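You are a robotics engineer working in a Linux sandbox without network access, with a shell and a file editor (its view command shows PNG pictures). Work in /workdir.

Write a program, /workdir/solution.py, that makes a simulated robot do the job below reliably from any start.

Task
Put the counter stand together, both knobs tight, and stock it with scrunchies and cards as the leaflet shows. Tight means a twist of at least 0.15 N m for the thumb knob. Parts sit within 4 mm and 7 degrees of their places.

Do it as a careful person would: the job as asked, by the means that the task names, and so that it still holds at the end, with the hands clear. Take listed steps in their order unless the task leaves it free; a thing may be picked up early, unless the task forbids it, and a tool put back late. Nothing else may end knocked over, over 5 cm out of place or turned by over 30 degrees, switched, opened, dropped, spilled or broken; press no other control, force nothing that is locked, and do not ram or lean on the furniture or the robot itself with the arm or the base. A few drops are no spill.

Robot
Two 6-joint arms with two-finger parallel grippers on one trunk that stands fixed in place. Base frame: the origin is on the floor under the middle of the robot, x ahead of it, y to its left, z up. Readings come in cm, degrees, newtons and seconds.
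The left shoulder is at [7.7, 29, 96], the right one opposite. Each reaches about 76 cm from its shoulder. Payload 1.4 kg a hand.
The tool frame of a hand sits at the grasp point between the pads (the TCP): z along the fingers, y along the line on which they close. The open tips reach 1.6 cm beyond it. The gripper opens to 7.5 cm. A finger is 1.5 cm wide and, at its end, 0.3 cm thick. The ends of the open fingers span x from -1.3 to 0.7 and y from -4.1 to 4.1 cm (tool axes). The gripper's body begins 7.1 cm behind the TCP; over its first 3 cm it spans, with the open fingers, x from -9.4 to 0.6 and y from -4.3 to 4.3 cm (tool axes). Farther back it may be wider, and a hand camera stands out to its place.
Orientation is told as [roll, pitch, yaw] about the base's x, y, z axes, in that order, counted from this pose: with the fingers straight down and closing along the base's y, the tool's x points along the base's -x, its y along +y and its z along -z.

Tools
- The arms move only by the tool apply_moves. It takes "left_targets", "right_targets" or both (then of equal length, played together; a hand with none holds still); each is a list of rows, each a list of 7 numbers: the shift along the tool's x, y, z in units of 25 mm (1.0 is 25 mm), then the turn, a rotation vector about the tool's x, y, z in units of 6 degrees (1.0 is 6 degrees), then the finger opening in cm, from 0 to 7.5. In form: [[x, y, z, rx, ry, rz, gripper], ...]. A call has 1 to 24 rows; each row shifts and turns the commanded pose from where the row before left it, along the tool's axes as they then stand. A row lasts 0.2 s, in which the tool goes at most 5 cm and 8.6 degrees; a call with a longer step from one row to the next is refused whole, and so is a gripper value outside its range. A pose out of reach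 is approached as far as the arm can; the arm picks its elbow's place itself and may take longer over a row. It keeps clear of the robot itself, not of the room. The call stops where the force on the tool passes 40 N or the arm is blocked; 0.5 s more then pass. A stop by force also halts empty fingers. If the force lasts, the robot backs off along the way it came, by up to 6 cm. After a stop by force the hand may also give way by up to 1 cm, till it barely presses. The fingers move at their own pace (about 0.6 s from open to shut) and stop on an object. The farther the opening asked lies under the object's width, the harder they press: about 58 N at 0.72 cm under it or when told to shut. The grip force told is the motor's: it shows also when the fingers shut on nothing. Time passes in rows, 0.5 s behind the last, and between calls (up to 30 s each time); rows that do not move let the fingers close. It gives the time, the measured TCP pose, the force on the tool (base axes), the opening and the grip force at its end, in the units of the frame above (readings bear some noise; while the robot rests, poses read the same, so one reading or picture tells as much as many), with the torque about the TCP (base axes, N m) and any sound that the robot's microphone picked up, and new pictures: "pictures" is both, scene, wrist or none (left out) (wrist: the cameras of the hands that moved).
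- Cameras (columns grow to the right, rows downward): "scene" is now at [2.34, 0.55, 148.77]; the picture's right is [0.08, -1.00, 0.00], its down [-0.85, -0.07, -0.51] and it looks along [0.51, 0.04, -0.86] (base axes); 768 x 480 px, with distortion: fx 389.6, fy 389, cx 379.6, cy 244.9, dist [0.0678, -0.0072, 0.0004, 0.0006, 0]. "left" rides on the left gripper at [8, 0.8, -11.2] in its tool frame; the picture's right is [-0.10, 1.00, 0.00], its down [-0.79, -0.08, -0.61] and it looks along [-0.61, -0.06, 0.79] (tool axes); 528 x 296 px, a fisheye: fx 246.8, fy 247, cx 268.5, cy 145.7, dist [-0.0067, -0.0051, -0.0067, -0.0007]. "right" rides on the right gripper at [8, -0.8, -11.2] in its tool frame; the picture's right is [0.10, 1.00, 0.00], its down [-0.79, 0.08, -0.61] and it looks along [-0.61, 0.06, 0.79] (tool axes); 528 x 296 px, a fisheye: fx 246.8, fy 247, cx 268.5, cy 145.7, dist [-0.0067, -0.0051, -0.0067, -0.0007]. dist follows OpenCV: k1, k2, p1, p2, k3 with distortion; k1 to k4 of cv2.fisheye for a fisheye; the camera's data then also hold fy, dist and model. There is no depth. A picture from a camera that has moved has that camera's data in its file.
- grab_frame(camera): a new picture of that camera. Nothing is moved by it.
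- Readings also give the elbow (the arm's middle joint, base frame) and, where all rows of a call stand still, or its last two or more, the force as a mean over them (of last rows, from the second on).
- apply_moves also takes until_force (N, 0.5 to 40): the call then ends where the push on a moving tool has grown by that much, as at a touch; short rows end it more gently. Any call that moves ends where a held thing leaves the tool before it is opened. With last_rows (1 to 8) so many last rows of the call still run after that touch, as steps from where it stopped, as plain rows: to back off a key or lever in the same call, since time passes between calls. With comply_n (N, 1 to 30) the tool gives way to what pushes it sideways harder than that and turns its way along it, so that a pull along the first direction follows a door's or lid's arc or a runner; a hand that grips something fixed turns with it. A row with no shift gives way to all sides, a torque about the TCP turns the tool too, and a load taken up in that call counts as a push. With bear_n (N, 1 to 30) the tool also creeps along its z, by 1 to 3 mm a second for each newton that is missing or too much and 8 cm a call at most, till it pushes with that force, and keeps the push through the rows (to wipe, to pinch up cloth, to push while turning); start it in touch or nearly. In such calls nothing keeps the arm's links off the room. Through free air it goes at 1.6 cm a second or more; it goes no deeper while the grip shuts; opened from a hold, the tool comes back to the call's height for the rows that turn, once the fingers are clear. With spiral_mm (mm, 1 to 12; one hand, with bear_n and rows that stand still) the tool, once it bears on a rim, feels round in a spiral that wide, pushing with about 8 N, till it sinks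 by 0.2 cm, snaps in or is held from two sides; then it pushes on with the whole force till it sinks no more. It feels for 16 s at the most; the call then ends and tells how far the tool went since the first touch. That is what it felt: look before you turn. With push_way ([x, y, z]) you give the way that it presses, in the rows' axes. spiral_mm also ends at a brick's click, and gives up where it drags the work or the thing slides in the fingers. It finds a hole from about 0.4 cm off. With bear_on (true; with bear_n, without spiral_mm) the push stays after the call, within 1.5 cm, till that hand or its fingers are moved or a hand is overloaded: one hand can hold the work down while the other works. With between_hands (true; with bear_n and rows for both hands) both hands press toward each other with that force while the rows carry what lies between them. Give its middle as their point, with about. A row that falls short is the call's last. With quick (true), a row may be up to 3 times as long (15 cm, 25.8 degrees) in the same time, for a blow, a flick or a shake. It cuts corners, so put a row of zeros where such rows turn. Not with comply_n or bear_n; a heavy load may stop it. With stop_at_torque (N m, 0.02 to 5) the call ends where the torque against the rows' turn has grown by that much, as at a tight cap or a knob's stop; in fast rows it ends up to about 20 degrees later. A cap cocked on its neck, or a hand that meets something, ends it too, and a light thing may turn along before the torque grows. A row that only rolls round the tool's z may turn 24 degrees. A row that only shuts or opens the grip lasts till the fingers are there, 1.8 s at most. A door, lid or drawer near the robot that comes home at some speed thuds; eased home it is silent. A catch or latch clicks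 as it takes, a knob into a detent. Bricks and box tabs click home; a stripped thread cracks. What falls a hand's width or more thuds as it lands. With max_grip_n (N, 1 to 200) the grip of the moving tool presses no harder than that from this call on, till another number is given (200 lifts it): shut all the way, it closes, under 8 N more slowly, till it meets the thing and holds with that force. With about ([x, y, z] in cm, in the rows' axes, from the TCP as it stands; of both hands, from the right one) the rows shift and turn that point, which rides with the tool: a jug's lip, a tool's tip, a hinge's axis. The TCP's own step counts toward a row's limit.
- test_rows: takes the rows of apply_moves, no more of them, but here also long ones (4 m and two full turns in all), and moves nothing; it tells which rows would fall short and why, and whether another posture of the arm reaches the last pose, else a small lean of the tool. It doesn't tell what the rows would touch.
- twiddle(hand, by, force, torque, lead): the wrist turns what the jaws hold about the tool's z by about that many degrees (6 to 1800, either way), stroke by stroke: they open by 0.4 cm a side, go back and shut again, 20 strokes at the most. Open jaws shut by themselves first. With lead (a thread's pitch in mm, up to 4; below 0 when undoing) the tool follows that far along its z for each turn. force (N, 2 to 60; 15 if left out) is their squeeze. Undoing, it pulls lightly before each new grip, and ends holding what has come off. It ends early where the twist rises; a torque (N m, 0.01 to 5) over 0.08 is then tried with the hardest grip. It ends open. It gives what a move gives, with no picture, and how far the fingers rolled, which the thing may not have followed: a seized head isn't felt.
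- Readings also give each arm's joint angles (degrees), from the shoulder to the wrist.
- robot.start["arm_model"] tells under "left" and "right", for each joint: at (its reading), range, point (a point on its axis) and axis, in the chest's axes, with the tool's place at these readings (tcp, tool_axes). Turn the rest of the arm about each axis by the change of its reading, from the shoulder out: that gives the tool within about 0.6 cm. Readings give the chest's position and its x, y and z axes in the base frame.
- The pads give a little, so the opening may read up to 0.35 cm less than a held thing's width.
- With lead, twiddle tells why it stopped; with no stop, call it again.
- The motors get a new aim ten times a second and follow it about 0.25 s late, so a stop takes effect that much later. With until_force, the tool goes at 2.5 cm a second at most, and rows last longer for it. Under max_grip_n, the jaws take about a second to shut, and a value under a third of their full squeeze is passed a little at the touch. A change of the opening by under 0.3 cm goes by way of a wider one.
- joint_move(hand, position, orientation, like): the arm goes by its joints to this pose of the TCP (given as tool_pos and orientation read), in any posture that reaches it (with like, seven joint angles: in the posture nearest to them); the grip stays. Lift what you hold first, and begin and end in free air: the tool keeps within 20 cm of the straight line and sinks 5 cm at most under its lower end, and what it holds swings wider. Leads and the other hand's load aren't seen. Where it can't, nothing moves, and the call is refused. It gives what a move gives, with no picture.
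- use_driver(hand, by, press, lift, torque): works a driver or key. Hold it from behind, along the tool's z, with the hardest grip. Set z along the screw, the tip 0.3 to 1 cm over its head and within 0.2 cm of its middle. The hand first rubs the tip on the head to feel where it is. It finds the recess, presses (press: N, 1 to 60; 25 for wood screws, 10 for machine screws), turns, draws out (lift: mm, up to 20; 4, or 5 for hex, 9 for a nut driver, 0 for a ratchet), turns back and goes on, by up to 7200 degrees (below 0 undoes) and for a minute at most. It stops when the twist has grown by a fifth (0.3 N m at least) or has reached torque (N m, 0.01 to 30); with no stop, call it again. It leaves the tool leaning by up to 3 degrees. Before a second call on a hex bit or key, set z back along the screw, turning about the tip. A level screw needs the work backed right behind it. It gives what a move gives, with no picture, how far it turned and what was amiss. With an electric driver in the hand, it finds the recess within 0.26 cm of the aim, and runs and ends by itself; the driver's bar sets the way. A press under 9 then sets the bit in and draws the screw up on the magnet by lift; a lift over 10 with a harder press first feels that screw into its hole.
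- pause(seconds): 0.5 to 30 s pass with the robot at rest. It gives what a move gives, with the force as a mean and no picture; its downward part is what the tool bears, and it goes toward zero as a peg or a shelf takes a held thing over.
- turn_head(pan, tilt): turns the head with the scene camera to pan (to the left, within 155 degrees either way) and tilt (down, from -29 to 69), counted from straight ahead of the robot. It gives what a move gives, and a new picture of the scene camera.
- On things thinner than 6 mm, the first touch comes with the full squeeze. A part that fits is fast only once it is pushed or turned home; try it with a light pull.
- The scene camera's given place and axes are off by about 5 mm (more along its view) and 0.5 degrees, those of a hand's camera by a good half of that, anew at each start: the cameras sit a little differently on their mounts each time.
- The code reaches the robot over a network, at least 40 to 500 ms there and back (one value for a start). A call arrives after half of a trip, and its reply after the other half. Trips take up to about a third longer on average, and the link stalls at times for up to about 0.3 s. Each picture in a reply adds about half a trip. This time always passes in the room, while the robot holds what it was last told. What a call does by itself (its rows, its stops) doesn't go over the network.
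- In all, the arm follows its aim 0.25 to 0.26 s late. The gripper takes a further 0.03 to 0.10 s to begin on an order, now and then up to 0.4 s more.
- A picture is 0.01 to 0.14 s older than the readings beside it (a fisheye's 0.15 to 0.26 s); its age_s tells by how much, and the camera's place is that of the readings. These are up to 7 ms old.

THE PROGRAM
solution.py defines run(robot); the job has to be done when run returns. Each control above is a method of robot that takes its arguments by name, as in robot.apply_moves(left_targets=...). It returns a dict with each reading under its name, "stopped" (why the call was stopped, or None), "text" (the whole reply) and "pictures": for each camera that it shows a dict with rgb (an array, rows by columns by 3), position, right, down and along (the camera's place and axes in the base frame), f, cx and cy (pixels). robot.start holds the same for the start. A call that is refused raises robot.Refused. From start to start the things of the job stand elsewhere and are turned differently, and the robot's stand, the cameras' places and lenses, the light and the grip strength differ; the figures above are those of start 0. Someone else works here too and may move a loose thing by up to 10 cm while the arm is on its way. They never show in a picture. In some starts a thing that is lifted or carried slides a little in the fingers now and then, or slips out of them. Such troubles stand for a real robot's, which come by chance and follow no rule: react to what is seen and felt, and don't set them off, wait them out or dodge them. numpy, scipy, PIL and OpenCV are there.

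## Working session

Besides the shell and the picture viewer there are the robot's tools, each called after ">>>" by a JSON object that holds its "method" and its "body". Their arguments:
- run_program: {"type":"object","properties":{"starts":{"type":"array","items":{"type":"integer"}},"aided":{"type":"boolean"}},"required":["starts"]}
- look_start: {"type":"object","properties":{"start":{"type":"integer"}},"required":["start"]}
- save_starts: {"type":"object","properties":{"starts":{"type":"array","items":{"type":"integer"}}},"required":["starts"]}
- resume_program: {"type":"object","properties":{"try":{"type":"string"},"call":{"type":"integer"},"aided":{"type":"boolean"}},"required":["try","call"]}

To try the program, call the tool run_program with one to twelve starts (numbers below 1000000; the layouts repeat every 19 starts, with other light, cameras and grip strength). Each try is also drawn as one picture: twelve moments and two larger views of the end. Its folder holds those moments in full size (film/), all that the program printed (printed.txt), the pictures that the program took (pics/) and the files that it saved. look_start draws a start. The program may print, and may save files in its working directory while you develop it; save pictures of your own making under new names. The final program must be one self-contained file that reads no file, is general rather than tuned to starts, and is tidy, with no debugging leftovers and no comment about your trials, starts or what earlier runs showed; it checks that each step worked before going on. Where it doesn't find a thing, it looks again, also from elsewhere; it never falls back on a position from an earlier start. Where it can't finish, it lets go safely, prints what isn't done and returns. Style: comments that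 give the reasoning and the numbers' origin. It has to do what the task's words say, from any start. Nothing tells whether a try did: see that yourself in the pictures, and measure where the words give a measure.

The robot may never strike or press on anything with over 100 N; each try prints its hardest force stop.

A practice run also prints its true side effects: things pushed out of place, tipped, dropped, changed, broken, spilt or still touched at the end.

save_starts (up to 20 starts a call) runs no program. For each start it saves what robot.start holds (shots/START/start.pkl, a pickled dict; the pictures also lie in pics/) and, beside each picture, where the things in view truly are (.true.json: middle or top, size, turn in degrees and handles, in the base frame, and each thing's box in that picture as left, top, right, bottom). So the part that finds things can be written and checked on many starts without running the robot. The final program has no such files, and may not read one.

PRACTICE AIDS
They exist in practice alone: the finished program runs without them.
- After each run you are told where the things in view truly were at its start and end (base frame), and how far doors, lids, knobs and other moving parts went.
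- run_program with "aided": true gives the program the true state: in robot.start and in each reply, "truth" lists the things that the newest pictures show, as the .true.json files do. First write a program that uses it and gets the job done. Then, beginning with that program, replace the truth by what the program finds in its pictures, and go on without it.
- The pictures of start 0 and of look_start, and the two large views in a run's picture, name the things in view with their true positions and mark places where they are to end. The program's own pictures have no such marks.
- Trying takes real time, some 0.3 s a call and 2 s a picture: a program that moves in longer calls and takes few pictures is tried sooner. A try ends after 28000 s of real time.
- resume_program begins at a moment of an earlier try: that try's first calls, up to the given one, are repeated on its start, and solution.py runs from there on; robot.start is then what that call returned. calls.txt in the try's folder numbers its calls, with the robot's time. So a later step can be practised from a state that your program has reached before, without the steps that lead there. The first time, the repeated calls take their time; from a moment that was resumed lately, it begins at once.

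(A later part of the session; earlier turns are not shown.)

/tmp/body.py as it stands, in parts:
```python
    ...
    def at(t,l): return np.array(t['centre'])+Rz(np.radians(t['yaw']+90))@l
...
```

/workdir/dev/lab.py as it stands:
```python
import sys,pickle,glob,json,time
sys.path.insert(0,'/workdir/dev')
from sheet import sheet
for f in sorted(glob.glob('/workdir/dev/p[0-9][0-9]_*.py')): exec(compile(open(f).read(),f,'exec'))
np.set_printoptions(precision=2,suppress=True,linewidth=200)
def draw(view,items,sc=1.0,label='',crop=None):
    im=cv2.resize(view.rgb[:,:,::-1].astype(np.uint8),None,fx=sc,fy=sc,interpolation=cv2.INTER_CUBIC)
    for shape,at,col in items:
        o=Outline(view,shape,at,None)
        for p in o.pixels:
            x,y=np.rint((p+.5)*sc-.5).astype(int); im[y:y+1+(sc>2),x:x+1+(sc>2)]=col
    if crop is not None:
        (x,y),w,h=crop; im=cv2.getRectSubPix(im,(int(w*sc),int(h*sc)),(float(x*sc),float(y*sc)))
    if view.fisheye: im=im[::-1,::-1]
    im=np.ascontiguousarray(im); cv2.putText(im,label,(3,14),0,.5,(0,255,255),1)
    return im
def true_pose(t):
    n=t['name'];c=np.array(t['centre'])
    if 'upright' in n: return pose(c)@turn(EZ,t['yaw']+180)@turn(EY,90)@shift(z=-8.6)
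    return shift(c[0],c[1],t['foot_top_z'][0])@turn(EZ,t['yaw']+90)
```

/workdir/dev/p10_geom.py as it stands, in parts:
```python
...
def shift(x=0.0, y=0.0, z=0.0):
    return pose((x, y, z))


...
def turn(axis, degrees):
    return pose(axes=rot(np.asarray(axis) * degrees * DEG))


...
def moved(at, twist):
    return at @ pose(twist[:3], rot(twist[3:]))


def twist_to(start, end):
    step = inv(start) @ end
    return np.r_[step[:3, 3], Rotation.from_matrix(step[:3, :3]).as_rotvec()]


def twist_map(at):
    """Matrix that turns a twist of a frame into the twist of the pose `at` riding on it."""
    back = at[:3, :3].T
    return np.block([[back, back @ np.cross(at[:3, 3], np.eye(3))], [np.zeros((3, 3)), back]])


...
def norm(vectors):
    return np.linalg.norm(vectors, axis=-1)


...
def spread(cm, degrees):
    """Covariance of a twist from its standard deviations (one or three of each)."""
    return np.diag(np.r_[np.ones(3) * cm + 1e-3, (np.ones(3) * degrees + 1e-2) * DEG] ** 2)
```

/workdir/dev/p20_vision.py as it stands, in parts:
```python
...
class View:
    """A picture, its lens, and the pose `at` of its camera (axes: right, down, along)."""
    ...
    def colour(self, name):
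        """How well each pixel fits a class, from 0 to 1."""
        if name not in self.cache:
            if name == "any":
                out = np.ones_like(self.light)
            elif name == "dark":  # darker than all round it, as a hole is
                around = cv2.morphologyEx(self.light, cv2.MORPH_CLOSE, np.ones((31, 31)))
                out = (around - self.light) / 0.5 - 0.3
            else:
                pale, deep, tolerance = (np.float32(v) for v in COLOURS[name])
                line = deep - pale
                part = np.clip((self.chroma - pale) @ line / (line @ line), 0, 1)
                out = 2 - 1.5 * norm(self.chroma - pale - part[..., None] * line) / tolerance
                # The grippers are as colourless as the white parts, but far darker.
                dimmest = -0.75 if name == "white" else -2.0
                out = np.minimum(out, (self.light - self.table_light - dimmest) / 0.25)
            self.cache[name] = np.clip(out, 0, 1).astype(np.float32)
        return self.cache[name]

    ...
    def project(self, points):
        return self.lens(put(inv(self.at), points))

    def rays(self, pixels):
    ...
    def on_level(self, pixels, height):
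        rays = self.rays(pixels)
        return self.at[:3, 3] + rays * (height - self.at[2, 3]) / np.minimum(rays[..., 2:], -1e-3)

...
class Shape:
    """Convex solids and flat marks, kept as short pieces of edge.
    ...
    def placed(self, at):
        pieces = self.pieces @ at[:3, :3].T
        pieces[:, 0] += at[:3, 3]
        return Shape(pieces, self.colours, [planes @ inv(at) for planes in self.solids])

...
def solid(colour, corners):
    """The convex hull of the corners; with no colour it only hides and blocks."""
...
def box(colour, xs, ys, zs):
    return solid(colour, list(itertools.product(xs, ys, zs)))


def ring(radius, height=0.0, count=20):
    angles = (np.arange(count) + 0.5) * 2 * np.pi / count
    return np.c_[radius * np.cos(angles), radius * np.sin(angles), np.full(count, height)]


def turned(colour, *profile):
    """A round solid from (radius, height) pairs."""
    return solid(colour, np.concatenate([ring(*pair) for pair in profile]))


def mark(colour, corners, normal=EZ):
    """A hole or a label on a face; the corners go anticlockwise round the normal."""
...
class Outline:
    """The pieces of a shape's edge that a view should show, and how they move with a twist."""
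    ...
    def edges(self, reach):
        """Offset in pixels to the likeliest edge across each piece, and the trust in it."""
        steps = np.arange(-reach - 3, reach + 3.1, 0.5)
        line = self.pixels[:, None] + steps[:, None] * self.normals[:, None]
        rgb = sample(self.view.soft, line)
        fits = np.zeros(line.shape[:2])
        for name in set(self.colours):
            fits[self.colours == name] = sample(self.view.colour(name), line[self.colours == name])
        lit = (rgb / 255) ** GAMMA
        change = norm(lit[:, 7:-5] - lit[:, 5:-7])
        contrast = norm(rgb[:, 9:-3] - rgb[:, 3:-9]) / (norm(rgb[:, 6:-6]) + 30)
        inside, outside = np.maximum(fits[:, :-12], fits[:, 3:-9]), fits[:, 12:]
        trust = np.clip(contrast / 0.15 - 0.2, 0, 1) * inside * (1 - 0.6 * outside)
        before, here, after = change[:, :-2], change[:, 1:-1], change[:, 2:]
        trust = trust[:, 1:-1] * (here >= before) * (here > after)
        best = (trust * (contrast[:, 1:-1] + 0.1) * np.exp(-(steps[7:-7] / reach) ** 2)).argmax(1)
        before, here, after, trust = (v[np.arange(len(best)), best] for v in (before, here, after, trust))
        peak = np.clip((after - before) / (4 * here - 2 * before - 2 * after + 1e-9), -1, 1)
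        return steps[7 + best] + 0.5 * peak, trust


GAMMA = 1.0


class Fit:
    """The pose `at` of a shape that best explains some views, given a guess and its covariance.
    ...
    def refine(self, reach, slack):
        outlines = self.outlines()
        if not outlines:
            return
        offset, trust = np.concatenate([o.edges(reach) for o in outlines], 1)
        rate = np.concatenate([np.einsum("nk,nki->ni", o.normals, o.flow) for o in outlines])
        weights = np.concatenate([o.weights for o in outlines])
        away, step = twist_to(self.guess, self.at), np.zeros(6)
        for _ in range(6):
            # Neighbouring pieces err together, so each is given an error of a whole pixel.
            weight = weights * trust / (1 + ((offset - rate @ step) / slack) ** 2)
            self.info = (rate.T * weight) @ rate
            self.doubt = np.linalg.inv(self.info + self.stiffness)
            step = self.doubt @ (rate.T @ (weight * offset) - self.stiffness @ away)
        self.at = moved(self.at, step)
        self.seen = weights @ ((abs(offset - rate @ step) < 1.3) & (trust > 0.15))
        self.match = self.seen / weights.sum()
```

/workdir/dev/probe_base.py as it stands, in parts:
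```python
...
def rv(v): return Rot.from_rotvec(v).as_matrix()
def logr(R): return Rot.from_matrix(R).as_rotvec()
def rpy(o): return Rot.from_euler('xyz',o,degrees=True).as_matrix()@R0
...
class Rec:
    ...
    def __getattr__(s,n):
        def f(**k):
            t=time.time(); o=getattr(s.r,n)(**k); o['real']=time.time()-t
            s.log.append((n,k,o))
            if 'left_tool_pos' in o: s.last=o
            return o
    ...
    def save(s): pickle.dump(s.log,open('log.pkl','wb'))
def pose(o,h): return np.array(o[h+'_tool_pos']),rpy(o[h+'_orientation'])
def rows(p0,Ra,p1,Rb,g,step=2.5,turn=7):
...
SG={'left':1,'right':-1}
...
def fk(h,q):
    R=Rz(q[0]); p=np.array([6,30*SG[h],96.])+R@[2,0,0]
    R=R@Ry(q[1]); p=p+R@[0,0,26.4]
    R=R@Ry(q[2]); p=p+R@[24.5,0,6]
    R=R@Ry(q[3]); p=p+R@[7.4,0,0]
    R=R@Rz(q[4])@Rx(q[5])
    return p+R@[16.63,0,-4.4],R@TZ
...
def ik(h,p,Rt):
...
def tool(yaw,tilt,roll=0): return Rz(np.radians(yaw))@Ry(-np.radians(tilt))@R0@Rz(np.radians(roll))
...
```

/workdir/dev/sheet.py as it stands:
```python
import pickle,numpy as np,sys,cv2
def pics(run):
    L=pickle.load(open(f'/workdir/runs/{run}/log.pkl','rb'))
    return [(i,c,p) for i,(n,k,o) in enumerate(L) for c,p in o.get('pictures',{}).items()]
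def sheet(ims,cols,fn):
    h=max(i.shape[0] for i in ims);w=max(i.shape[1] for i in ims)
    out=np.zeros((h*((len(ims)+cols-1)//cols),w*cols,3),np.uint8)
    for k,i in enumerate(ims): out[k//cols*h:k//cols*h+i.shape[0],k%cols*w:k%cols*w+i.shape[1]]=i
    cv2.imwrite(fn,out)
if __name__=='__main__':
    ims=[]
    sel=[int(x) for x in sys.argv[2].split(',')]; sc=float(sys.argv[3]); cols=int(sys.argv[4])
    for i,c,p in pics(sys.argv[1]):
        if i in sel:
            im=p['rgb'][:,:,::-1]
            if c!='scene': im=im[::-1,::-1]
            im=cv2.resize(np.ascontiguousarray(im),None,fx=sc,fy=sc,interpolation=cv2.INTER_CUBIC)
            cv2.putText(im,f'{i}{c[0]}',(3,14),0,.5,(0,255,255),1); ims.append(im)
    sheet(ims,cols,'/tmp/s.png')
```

View /tmp/s.png

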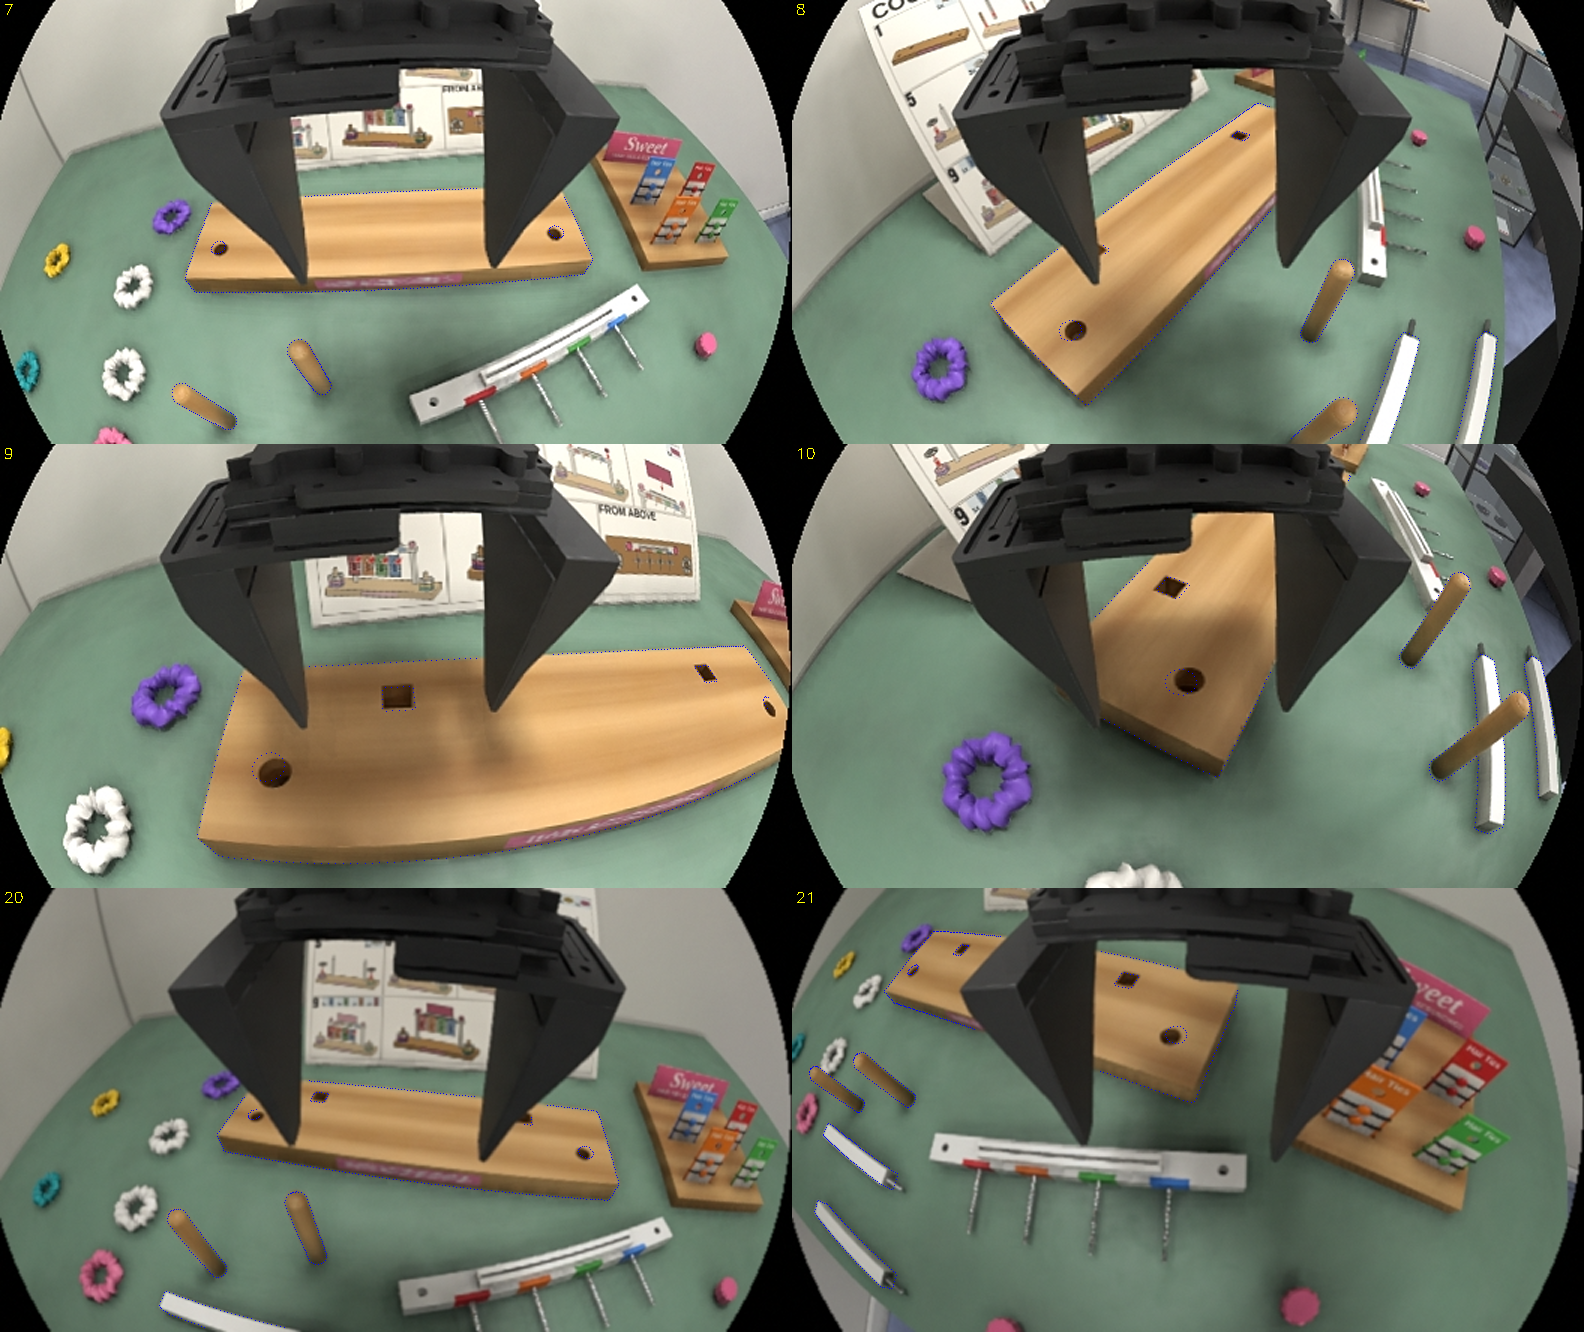

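```bash
cd /workdir/dev; cat >> lab.py <<'EOF'
def rect(v,T,xs,ys,ppc,label=''):
    """picture of the plane z=0 of frame T; x to the right, y up; grid ticks each cm"""
    X,Y=np.meshgrid(np.arange(xs[0],xs[1],1/ppc),np.arange(ys[1],ys[0],-1/ppc))
    im=cv2.remap(v.rgb,v.project(put(T,np.dstack([X,Y,0*X]))).astype(np.float32),None,cv2.INTER_CUBIC).clip(0,255).astype(np.uint8)[:,:,::-1].copy()
    for x in range(int(np.ceil(xs[0])),int(xs[1])+1):
        for y in range(int(np.ceil(ys[0])),int(ys[1])+1):
            cv2.circle(im,(int(round((x-xs[0])*ppc)),int(round((ys[1]-y)*ppc))),2 if x%5==0 and y%5==0 else 1,(0,0,255) if x==0 or y==0 else (255,0,0),-1)
    cv2.putText(im,label,(3,14),0,.5,(0,255,255),1)
    return im
EOF
cat > /tmp/a.py <<'EOF'
exec(open('/workdir/dev/lab.py').read())
D=pickle.load(open('/tmp/D.pkl','rb'))
def get(st,i,name):
    d=[d for d in D if d['st']==st and d['i']==i][0]; v=View(d['o']['pictures'][d['h']]); v.at=d['at']
    return v,true_pose([t for t in d['truth'] if name in t['name']][0])
ims=[]
for st,i,z in((5,7,1.5),(5,7,2.7),(8,25,1.5),(8,25,2.7),(5,21,1.5),(5,21,2.7)):
    v,T=get(st,i,'rail'); ims.append(rect(v,T@shift(z=z)@turn(EZ,-90),(-14,14),(-5,5),28,f'{st} {i} z={z}'))
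v,T=get(5,11,'rail'); ims.append(rect(v,T@shift(y=7.5)@turn(EZ,180)@turn(EX,90),(-5,6),(-1,3),70,'side'))
v,T=get(5,14,'rail'); ims.append(rect(v,T@shift(y=7.5)@turn(EZ,180)@turn(EX,90),(-5,6),(-1,3),70,'side'))
sheet(ims,2,'/tmp/s.png')
EOF
python3 /tmp/a.py
```

```text
(no output)
```

View /tmp/s.png

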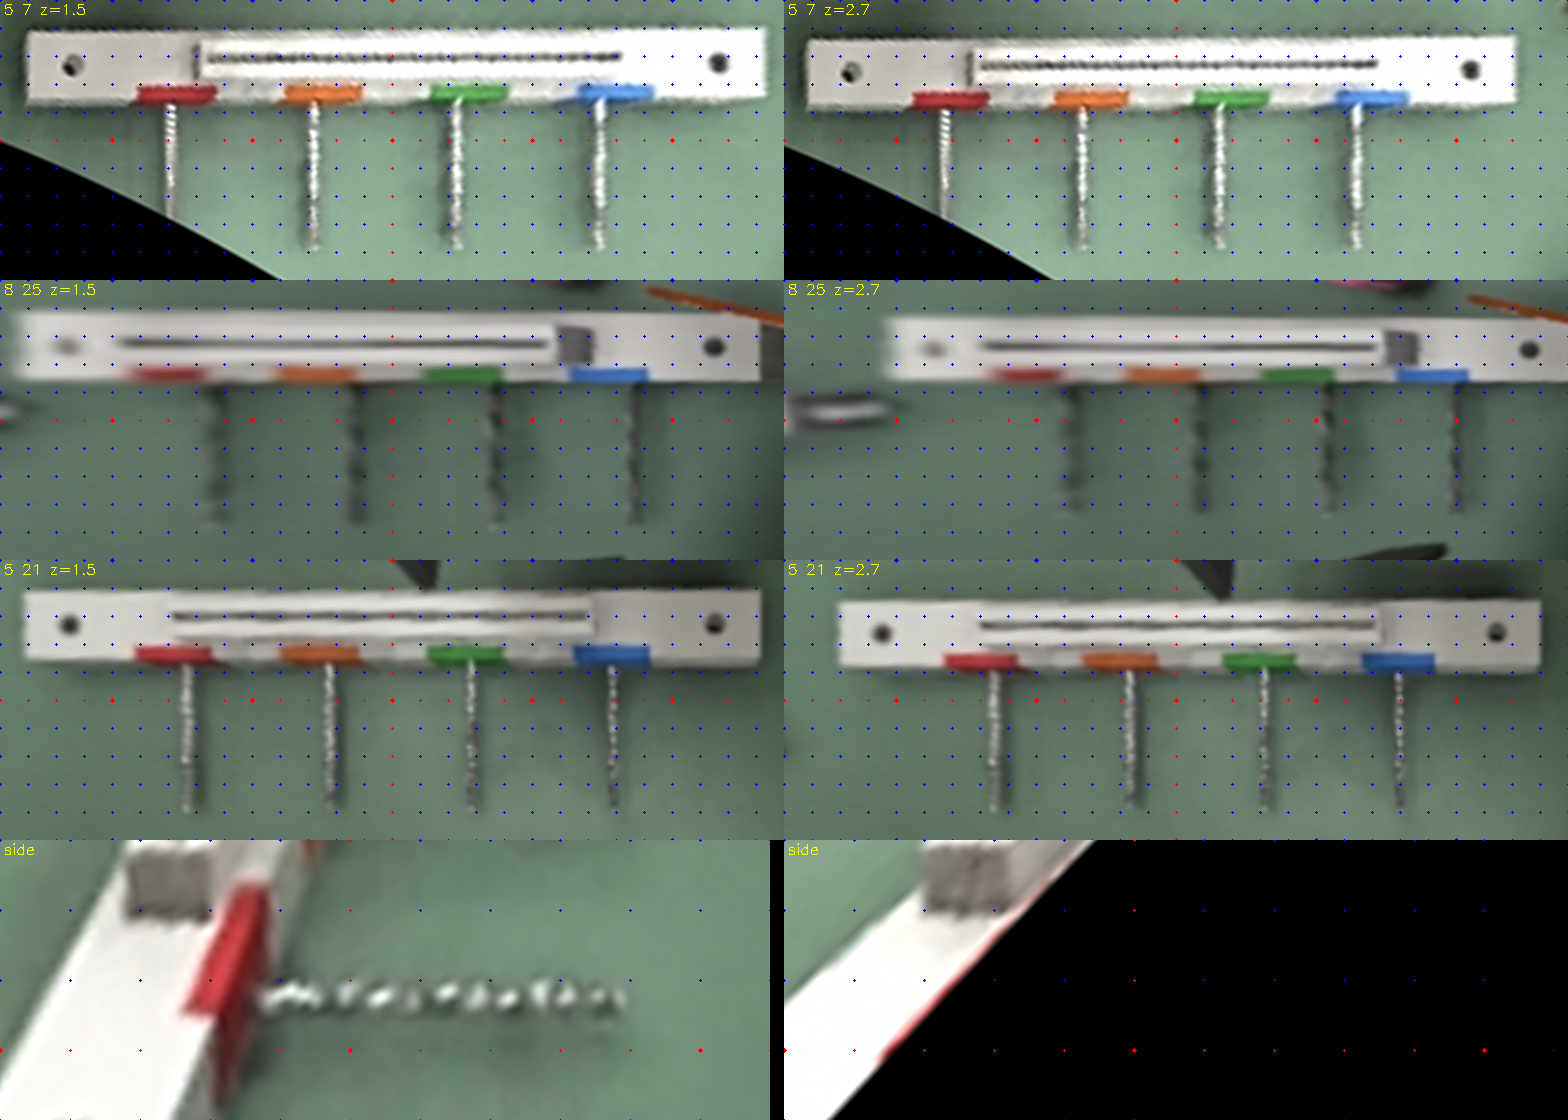

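```bash
cd /workdir/dev; cat > p30_parts.py <<'EOF'
TABLE = 74.0
HOOKS = {"red": 7.8, "orange": 2.6, "green": -2.6, "blue": -7.8}
def rectangle(xs, ys, z): return [(xs[0], ys[0], z), (xs[1], ys[0], z), (xs[1], ys[1], z), (xs[0], ys[1], z)]
def make(g,only=None):
    S={}
    s = box("wood", (-g['pw'], g['pw']), (-21, 21), (0, g['pz']))
    for y in (-1, 1):
        s += mark("dark", ring(g['sq']*2**.5, g['pz'], 4) + (g['sqx'], y*g['sqy'], 0)) + mark("dark", ring(g['rr'], g['pz']) + (g['rx'], y*g['ry'], 0))
    S['plinth']=s
    S['upright']=box("white", (-g['uw'], g['uw']), (-g['uw'], g['uw']), (0, g['ul']))
    S['post']=turned("wood", (g['pr'],0),(g['pr'],g['ph']),(g['pt'],g['pl']))
    s=box("white",(-g['bw'],g['bw']),(-g['bl'],g['bl']),(0,g['bz']))+box("white",(-g['gw'],g['gw']),(-g['gl'],g['gl']),(1,g['gz']))
    for y in (-1,1): s+=mark("dark",ring(g['hr'],g['bz'],12)+(g['hx'],y*g['hy'],0))
    for c,y in HOOKS.items(): s+=mark(c,rectangle((-1.25,g['lx']),(y*g['ls']-g['lw'],y*g['ls']+g['lw']),g['bz']+.02))
    S['rail']=s
    S['knob']=turned("pink",(g['kr'],g['k0']),(g['kr'],g['kz']))
    S['rack']=box("wood",(-g['cx'],g['cx']),(-g['cy'],g['cy']),(0,g['cz']))
    return S
G=dict(pw=5.5,pz=2.6,sq=.85,sqx=2.6,sqy=11.5,rr=.85,rx=-1.8,ry=17.8,ul=15,uw=.8,pr=.8,ph=8.3,pt=.4,pl=8.8,bw=1.2,bl=13.1,bz=1.6,gw=.6,gl=7.5,gz=2.7,hr=.35,hx=0,hy=11.5,lx=-.7,ls=1,lw=1.41,kr=1.3,k0=.2,kz=1.8,cx=11,cy=8.5,cz=2.2)
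EOF
cat > ba.py <<'EOF'
exec(open('/workdir/dev/lab.py').read())
from scipy.spatial import cKDTree
def bundle(views,objs,G,make,iters=6,fixed=()):
    """views: list of (View, run); objs: list of [run,kind,pose,dof list]"""
    names=[k for k in G if k not in fixed]; nv,no=len(views),len(objs); n=6*nv+6*no+len(names)
    for it in range(iters):
        S=make(G); tree={k:cKDTree(s.pieces[:,0]) for k,s in S.items()}
        dS={k:np.zeros((len(s.pieces),3,len(names))) for k,s in S.items()}
        for j,nm in enumerate(names):
            for k,s in make({**G,nm:G[nm]+1e-5}).items():
                d,i=cKDTree(s.pieces[:,0]).query(S[k].pieces[:,0]); dS[k][:,:,j]=(s.pieces[i,0]-S[k].pieces[:,0])*1e5*(d<1e-3)[:,None]
        H=np.eye(n)*3; b=np.zeros(n); res={}
        for vi,(v,run) in enumerate(views):
            for oi,(r,k,T,dof) in enumerate(objs):
                if r!=run: continue
                cover=sum([S[o[1]].placed(o[2]) for j,o in enumerate(objs) if o[0]==run and j!=oi],Shape())
                o=Outline(v,S[k],T,cover)
                if len(o.pixels)<3: continue
                off,tr=o.edges(4 if it<2 else 2.5); w=o.weights*tr/(1+(off/(2 if it<2 else .6))**2)
                rate=np.einsum('nk,nki->ni',o.normals,o.flow); J=np.zeros((len(off),n))
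                J[:,6*vi:6*vi+6]=-rate@twist_map(inv(v.at)@T)
                J[:,6*nv+6*oi+np.array(dof,int)]=rate[:,dof]
                J[:,6*nv+6*no:]=np.einsum('nk,nkj->nj',rate[:,:3],dS[k][tree[k].query(o.points)[1]])
                H+=(J.T*w)@J; b+=J.T@(w*off); res.setdefault(k,[]).extend(off[tr>.2])
        C=np.linalg.inv(H); x=C@b
        for vi,(v,run) in enumerate(views): v.at=moved(v.at,x[6*vi:6*vi+6])
        for oi,o in enumerate(objs): o[2]=moved(o[2],x[6*nv+6*oi:][:6])
        for j,nm in enumerate(names): G[nm]+=x[6*nv+6*no+j]
    print({k:round(float(np.median(np.abs(r))),2) for k,r in res.items()})
    print(' '.join(f'{nm}={G[nm]:.3f}({np.sqrt(C[6*nv+6*no+j,6*nv+6*no+j])*1000:.0f})' for j,nm in enumerate(names)))
    return C
if __name__=='__main__':
  D=pickle.load(open('/tmp/D.pkl','rb'))
  for GAMMA in (1.0,2.2):
    g=dict(G);S=make(g);views=[];objs=[];keep=[]
    for st in (5,8,13):
        ds=[d for d in D if d['st']==st]; sv=View(pickle.load(open(f'/workdir/runs/003_start{st}/log.pkl','rb'))[3][2]['pictures']['scene'])
        for t in ds[0]['truth']:
            k=t['name'].split()[-1]; T=true_pose(t)
            if k=='rail': T=T@shift(x=2.7)
            if 'header' in t['name']: k='rack'; T=T@shift(x=-8.5,z=-.6)
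            if k in S: objs.append([st,k,T,{'plinth':[5],'upright':[1,2,3],'post':[]}.get(k,[0,1,5])])
        W=sum([S[o[1]].placed(o[2]) for o in objs if o[0]==st and o[1]!='rack'],Shape())
        f=Fit([sv],W.placed(inv(sv.at)),sv.at,spread(.6,.5)); print('scene err',twist_to(f.at,sv.at)*[1,1,1,57,57,57]); sv.at=sv.at@inv(f.at)@sv.at
        for o in objs:
            if o[0]==st and o[1]=='rack': o[2]=Fit([sv],S['rack'],o[2],spread((1,1,0),(0,0,2))).at
        n,lab,stt,cen=cv2.connectedComponentsWithStats((sv.colour('pink')>.5).astype(np.uint8))
        for i in range(1,n):
            p=sv.on_level(cen[i],75)
            if 40<stt[i,4]<200 and p[1]<0 and abs(stt[i,2]-stt[i,3])<4: objs.append([st,'knob',shift(p[0],p[1],74),[0,1]])
        views.append((sv,st)); keep.append(None); last=None
        for d in ds:
            if d['match']<.5 or (st,d['i']) in ((13,11),(13,12),(13,13)): continue
            v=View(d['o']['pictures'][d['h']]); v.hidden|=d['mask']
            if last is not None and norm(v.at[:3,3]-last)<1: continue
            last=v.at[:3,3]; v.at=d['at']
            W=sum([S[o[1]].placed(o[2]) for o in objs if o[0]==st],Shape()); tool=v.at@shift(z=13.7)
            f=Fit([v],W.placed(inv(tool)),tool,spread(.5,1)); v.at=tool@inv(f.at)@v.at
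            views.append((v,st)); keep.append(d)
    C=bundle(views,objs,g,make,7)
    out=[]
    for i,((v,st),d) in enumerate(zip(views,keep)):
        if d: out.append({**d,'at':v.at,'cov':C[6*i:6*i+6,6*i:6*i+6]})
    pickle.dump((out,objs,g),open(f'/workdir/dev/ba{GAMMA}.pkl','wb'))
EOF
time python3 ba.py
```

```text
scene err [-0.02  0.04  0.47 -0.84  0.    0.1 ]
scene err [ 0.46 -0.54  0.27 -0.11  0.26  0.48]
scene err [-0.03 -0.33  0.34 -0.02 -0.04 -0.42]
{'plinth': 0.14, 'upright': 0.23, 'post': 0.23, 'rail': 0.25, 'rack': 0.23, 'knob': 0.37}
pw=5.503(6) pz=2.574(11) sq=0.813(8) sqx=2.791(13) sqy=11.508(12) rr=0.807(7) rx=-1.808(11) ry=17.615(11) ul=14.748(21) uw=0.759(2) pr=0.774(3) ph=8.251(33) pt=0.566(33) pl=8.629(34) bw=1.181(4) bl=13.077(13) bz=1.568(11) gw=0.667(18) gl=7.251(47) gz=2.682(25) hr=0.347(9) hx=-0.016(13) hy=11.499(14) lx=-0.781(8) ls=1.000(2) lw=1.383(12) kr=1.196(9) k0=0.237(26) kz=1.846(20) cx=10.379(15) cy=7.978(13) cz=1.777(16)
scene err [-0.08 -0.07  0.44 -0.87  0.04  0.17]
scene err [ 0.31 -0.6   0.23 -0.11  0.36  0.5 ]
scene err [-0.04 -0.47  0.25 -0.07 -0.03 -0.41]
{'plinth': 0.15, 'upright': 0.22, 'post': 0.21, 'rail': 0.22, 'rack': 0.21, 'knob': 0.35}
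pw=5.506(6) pz=2.609(11) sq=0.894(8) sqx=2.837(13) sqy=11.522(12) rr=0.874(6) rx=-1.787(11) ry=17.626(10) ul=14.733(22) uw=0.728(2) pr=0.801(3) ph=8.150(40) pt=0.603(27) pl=8.604(30) bw=1.130(4) bl=13.040(14) bz=1.598(11) gw=0.615(18) gl=7.203(50) gz=2.711(25) hr=0.403(8) hx=-0.026(12) hy=11.494(13) lx=-0.747(8) ls=1.000(2) lw=1.430(11) kr=1.154(9) k0=0.094(29) kz=1.855(21) cx=10.493(15) cy=7.995(13) cz=1.781(16)
real	1m2.290s
user	1m33.227s
sys	0m1.741s
```

```bash
cd /workdir/dev; cat > /tmp/a.py <<'EOF'
exec(open('/workdir/dev/lab.py').read())
from probe_base import rpy
L=pickle.load(open(f'/workdir/runs/003_start13/log.pkl','rb'))
ims=[]
for i in (29,35,36):
    o=L[i][2]; v=View(o['pictures']['right']); print(o['right_gripper_width'])
    im=cv2.resize(((v.rgb/255)**.6*255).astype(np.uint8)[96:,70:450,::-1],None,fx=2,fy=2,interpolation=cv2.INTER_CUBIC)
    for x in range(80,450,20):
        for y in range(100,296,20):
            cv2.circle(im,((x-70)*2,(y-96)*2),2 if x%100==0 and y%100==0 else 1,(0,0,255) if x%100==0 or y%100==0 else (255,0,0),-1)
    T=pose(o['right_tool_pos'],rpy(o['right_orientation'])); w=o['right_gripper_width']/2
    for p in v.project(put(T,[(0,w,1.6),(0,-w,1.6),(0,0,0)])): cv2.circle(im,(int((p[0]-70)*2),int((p[1]-96)*2)),3,(0,255,255),1)
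    ims.append(im)
s=pickle.load(open('/workdir/shots/8/start.pkl','rb')); v=View(s['pictures']['scene']); v.rgb=(v.rgb/255)**.5*255
T=pose(s['right_tool_pos'],rpy(s['right_orientation']))
p=v.project(put(T,[0,0,-10])); ims.append(cv2.resize(cv2.getRectSubPix(v.rgb.astype(np.uint8),(300,200),tuple(map(float,p))),None,fx=2,fy=2,interpolation=cv2.INTER_CUBIC)[:,:,::-1])
for st,h in((2,'left'),(16,'right')):
  s=pickle.load(open(f'/workdir/shots/{st}/start.pkl','rb')); v=View(s['pictures']['scene']); v.rgb=(v.rgb/255)**.5*255
  T=pose(s[h+'_tool_pos'],rpy(s[h+'_orientation']))
  ims.append(rect(v,T@shift(y=3.75 if h=='left' else -3.75)@turn(EX,-90),(-16,16),(-3,13),24))
sheet(ims,2,'/tmp/s.png')
EOF
python3 /tmp/a.py
```

```text
7.5
1.57
0.0
```

View /tmp/s.png

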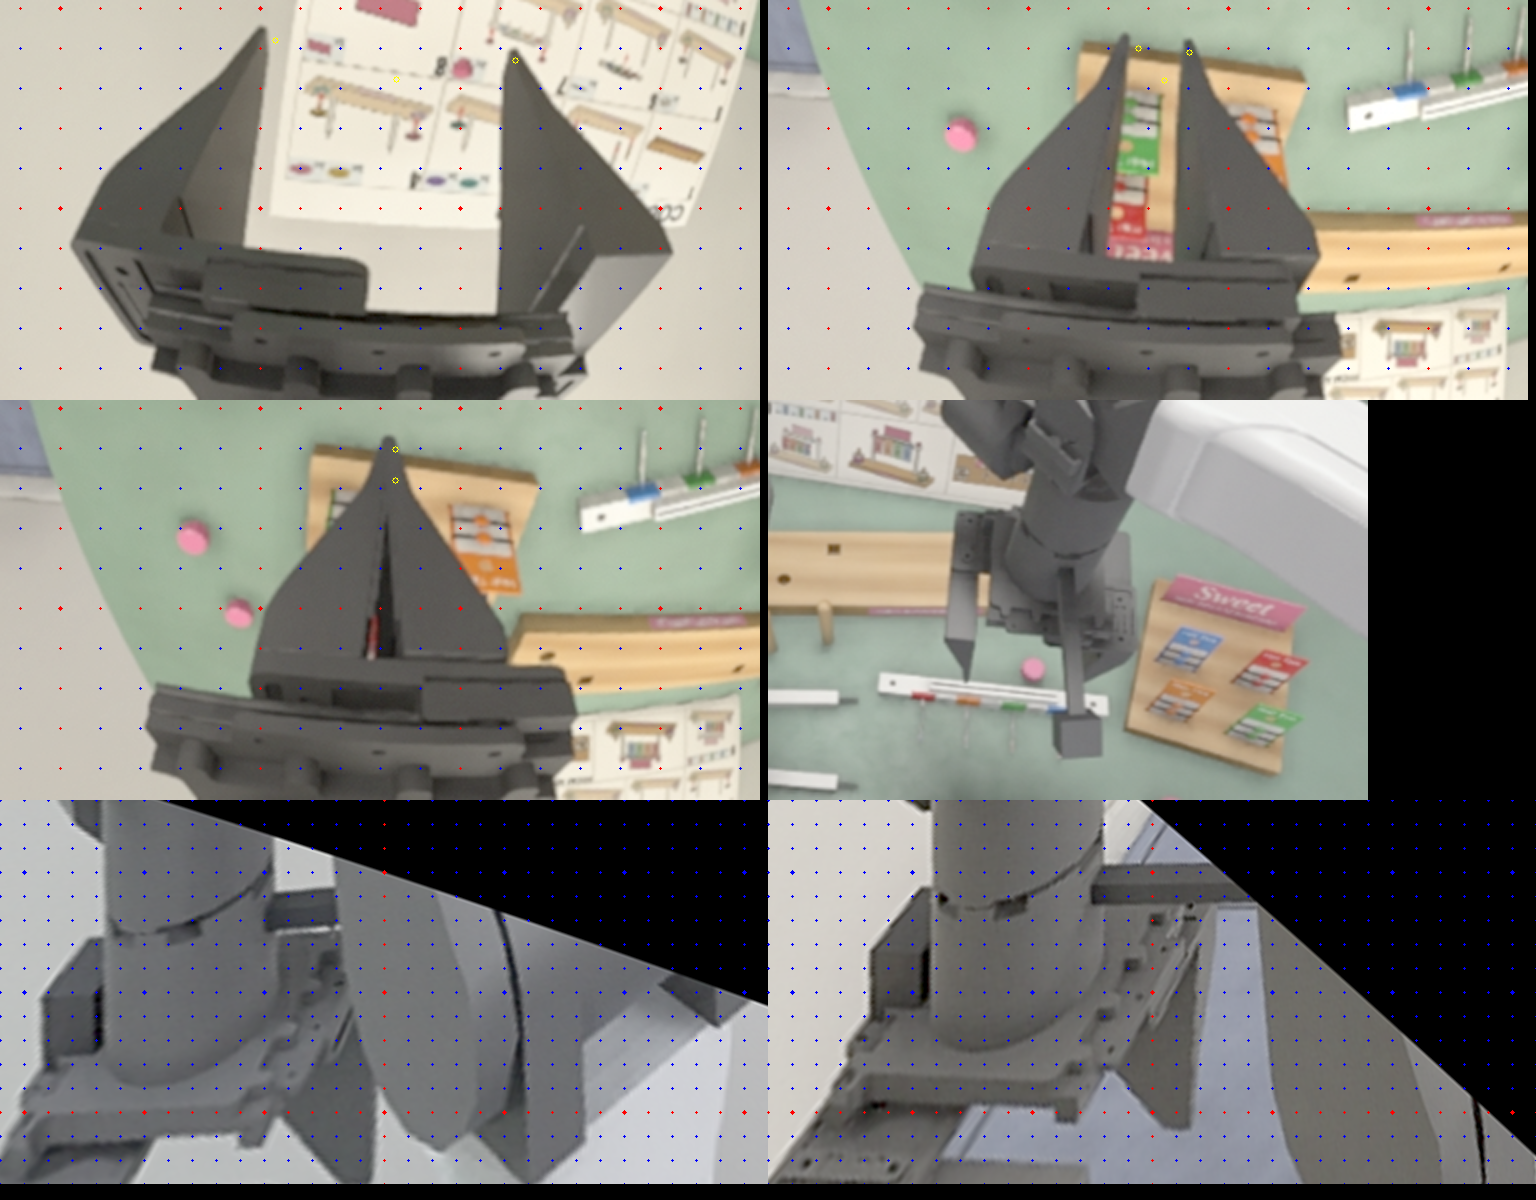

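```bash
cd /workdir/dev; python3 - <<'EOF'
s=open('p20_vision.py').read()
s=s.replace('''            elif name == "dark":''','''            elif name == "black":  # the fingers
                out = (self.table_light - 0.45 - self.light) / 0.3
            elif name == "dark":''')
s=s.replace('''        lit = (rgb / 255) ** GAMMA
        change = norm(lit[:, 7:-5] - lit[:, 5:-7])''','''        change = norm(rgb[:, 7:-5] - rgb[:, 5:-7])''').replace('GAMMA = 1.0\n\n\n','')
open('p20_vision.py','w').write(s)
EOF
cat > /tmp/a.py <<'EOF'
__name__='x'
exec(open('/workdir/dev/ba.py').read())
from probe_base import rpy
from scipy.optimize import least_squares
L=pickle.load(open(f'/workdir/runs/003_start13/log.pkl','rb'))
def tv(o,h):
    v=View(o['pictures'][h]); v.at=inv(pose(o[h+'_tool_pos'],rpy(o[h+'_orientation'])))@v.at; return v
v=tv(L[29][2],'right'); v.at=shift(-.1,.22,0)@v.at
for nm,s,a,b in(('corner',-1,(106,218),(195,237.5)),('kink',-1,(122.5,183.5),(206,191)),('inner',-1,(152.5,215),(253,225)),('tip',-1,(201,110),(263,114)),('corner',1,(406,222),(323.5,227)),('kink',1,(397.5,200),(321,208.5)),('tip',1,(327.5,121),(265,114))):
    r=least_squares(lambda p:np.r_[v.project(p+[0,s*3.75,0])-a,v.project(p)-b],[0,0,-3]); print(nm,r.x,r.fun)
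print(v.on_level([193.5,218.5],0), [ (lambda d:v.at[:3,3]+d*(y-v.at[1,3])/d[1])(v.rays(np.array(p))) for p,y in(([193.5,218.5],-3.75),([319,252],3.75),([203,116],-3.75))])
def mk(g):
    s=Shape()
    for sg in(-1,1):
        def P(pts): return [(x,sg*(3.75+y),z) for x,y,z in pts]
        mid=[(g['x1'],0,-.3),(g['x1'],g['y1'],-.3),(g['b1'],0,-.3),(g['b1'],.4,-.3)]
        s+=solid('black',P([(g['x0'],0,1.6),(g['x0'],g['y0'],1.6),(g['b0'],0,1.6),(g['b0'],.1,1.6)]+mid))
        s+=solid('black',P(mid+[(g['x2'],.3,-4),(g['x2'],g['y2'],-4),(g['b2'],.1,-4),(g['b2'],1.5,-4)]))
        s+=box(None,(-9,.7),(sg*3.7,sg*6.8),(-7,-3.8))
    return {'f':s}
g=dict(x0=.6,y0=.2,b0=-.1,x1=.6,y1=.7,b1=-1.6,x2=.6,y2=2.5,b2=-6)
views=[];objs=[]
for st in range(19):
    s=pickle.load(open(f'/workdir/shots/{st}/start.pkl','rb'))
    for h in('left','right'): v=tv(s,h); v.nom=v.at; views.append((v,0))
for it in range(2):
  E=[]
  for v,_ in views:
    v.at=v.nom; f=Fit([v],mk(g)['f'].placed(inv(v.nom)),v.nom,spread(.25,.25)); v.at=v.nom@inv(f.at)@v.nom; E.append([*twist_to(np.eye(4),f.at@inv(v.nom))*[1,1,1,57,57,57],f.match])
  print(np.mean(E,0),np.std(E,0),np.min(E,0))
  bundle(views,[[0,'f',np.eye(4),[]]],g,mk,3,fixed=('x0','x1','x2'))
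sheet([draw(v,[(mk(g)['f'],np.eye(4),(0,255,255))],1.5,crop=((268,175),340,180)) for v,_ in views[:6]],3,'/tmp/s.png')
EOF
python3 /tmp/a.py
```

```text
corner [ 0.29 -2.37 -6.84] [-0.42  1.73  0.2  -1.58]
kink [ 0.5  -2.28 -4.95] [ 0.24 -1.54 -0.14  1.42]
inner [ 0.47 -0.37 -6.29] [ 0.11 -0.7  -0.05  0.68]
tip [ 0.4  -0.15  1.48] [ 0.01 -0.2  -0.02  0.2 ]
corner [ 0.47  2.22 -6.19] [ 0.09  1.25  0.01 -1.1 ]
kink [ 0.25  2.36 -4.97] [ 0.11  4.61  0.12 -4.12]
tip [ 0.6  -0.05  1.12] [ 0.06 -0.58 -0.05  0.56]
[ 9066.74  2447.28 -6099.76] [array([-4.07, -3.75, -3.17]), array([-5.12,  3.75, -4.35]), array([ 0.08, -3.75,  1.3 ])]
[-0.31 -0.09 -0.07  0.03 -0.04  0.    0.55] [0.29 0.2  0.25 0.06 0.05 0.06 0.03] [-0.87 -0.47 -0.61 -0.12 -0.13 -0.12  0.51]
{'f': 0.25}
y0=0.394(15) b0=-0.395(37) y1=0.691(17) b1=-1.834(29) y2=2.309(35) b2=-4.434(47)
[-0.21 -0.09 -0.07  0.02  0.09  0.    0.84] [0.3  0.2  0.27 0.07 0.05 0.06 0.03] [-0.8  -0.45 -0.63 -0.12  0.   -0.12  0.79]
{'f': 0.25}
y0=0.301(11) b0=-0.498(33) y1=0.656(14) b1=-1.863(26) y2=2.350(34) b2=-4.337(46)
```

View /tmp/s.png

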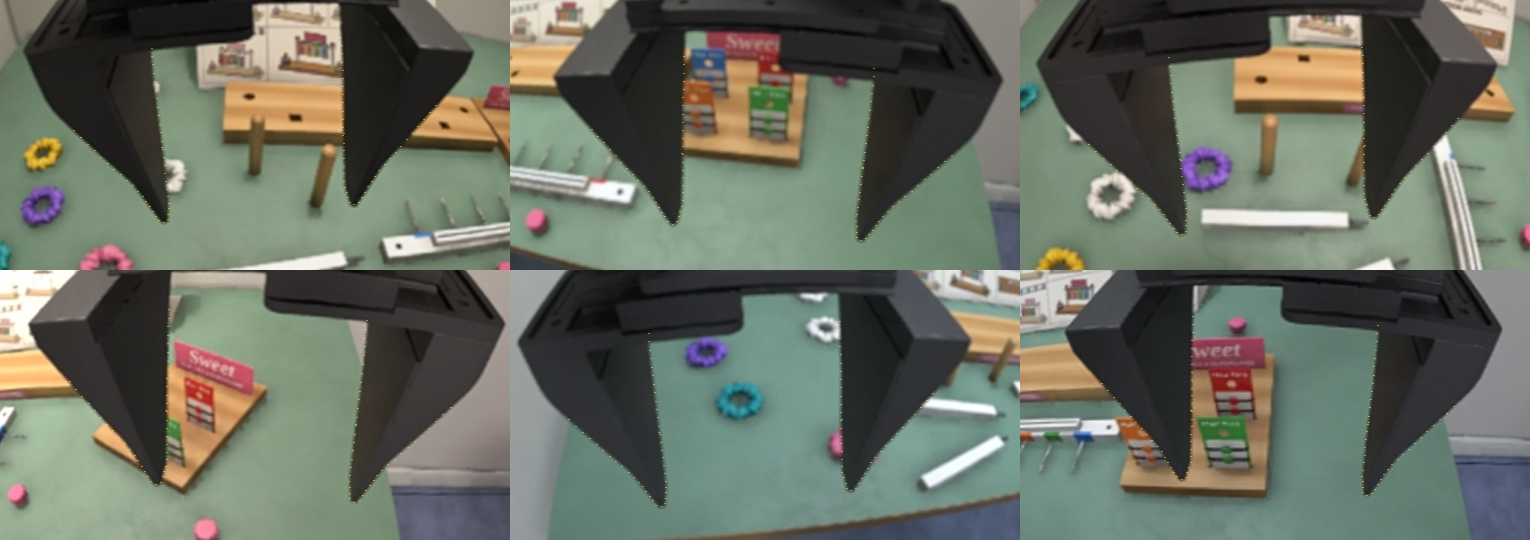

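```bash
cd /workdir/dev; cat > /tmp/body.py <<'EOF'
PTS=np.array([[0,4,1.6],[0,-4,1.6],[9.5,0,-11],[8,0,-13],[8,0,-9.5],[-9.4,6,-7],[-9.4,-6,-7],[.6,6,-6],[.6,-6,-6],[-9,0,-20]])
def ok(h,q,xm):
    p,R=fk(h,q); P=PTS@R.T+p
    return P[:,2].min()>85.5 and P[:,0].max()<xm and not ((P[:,0]<20)&(P[:,2]<94)).any()
def run(robot):
    r=Rec(robot); rng=np.random.default_rng(int(robot.start['left_tool_pos'][0]*100))
    pl=np.array([t for t in robot.start['truth'] if 'plinth' in t['name']][0]['centre'])
    def send(h,aim,path,**k):
        rw=[]
        for p,R in path:
            rw.append([*map(float,aim[1].T@(p-aim[0])/2.5),*map(float,np.degrees(logr(aim[1].T@R))/6),7.5]); aim=(p,R)
        while rw:
            o=r.apply_moves(**{h+'_targets':rw[:24]},**(k if len(rw)<=24 else {})); rw=rw[24:]
            if o['stopped'] or 'out of reach' in o['text']: print(o['text'][:200]); raise StopIteration
        o['cmd']=aim; o['path']=path
        return aim
    try:
        for h in SG: r.joint_move(hand=h,position=[22,50*SG[h],96],orientation=[0,-10,0])
        r.turn_head(pan=0,tilt=55)
        for h in SG:
            home=aim=(np.array([22,50*SG[h],96.]),rpy([0,-10,0])); q=ik(h,*aim); n=0
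            while n<22:
                R=tool(rng.uniform(-100,40)*SG[h],rng.uniform(-15,50),rng.normal()*25)
                p=pl+[rng.uniform(-18,0),rng.uniform(-12,18)*SG[h],0]-rng.uniform(12,25)*R@[-.45,0,.89]
                q1=ik(h,p,R)
                if q1 is None or np.isnan(q1).any() or not all(ok(h,q+(q1-q)*s,pl[0]+8) for s in np.linspace(.1,1,10)): continue
                for m in range(2,60):
                    path=[fk(h,q+(q1-q)*s) for s in np.linspace(0,1,m)]
                    if all(np.linalg.norm(a[0]-b[0])<4.5 and np.linalg.norm(logr(a[1].T@b[1]))<.14 for a,b in zip(path,path[1:])): break
                aim=send(h,aim,path[1:]+path[-1:],pictures='wrist'); q=q1; n+=1
                if n%6==0:
                    for j in range(7):
                        p2,R2=p+rng.normal(size=3)*.25,R@rv(rng.normal(size=3)*.007)
                        if ik(h,p2,R2) is not None:
                            q=ik(h,p2,R2)
                            d=np.radians([1,1,-1,1,1,1.])
                            path=[(p2,R2)] if n!=12 else [fk(h,q+d*a) for a in (.8,-.7,.6,-.5,.4,-.3,0)]
                            aim=send(h,aim,path)
            r.joint_move(hand=h,position=[22,50*SG[h],96],orientation=[0,-10,0])
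    except StopIteration: pass
    finally: r.save()
EOF
cat probe_base.py /tmp/body.py > ../solution.py
```

```text
(no output)
```

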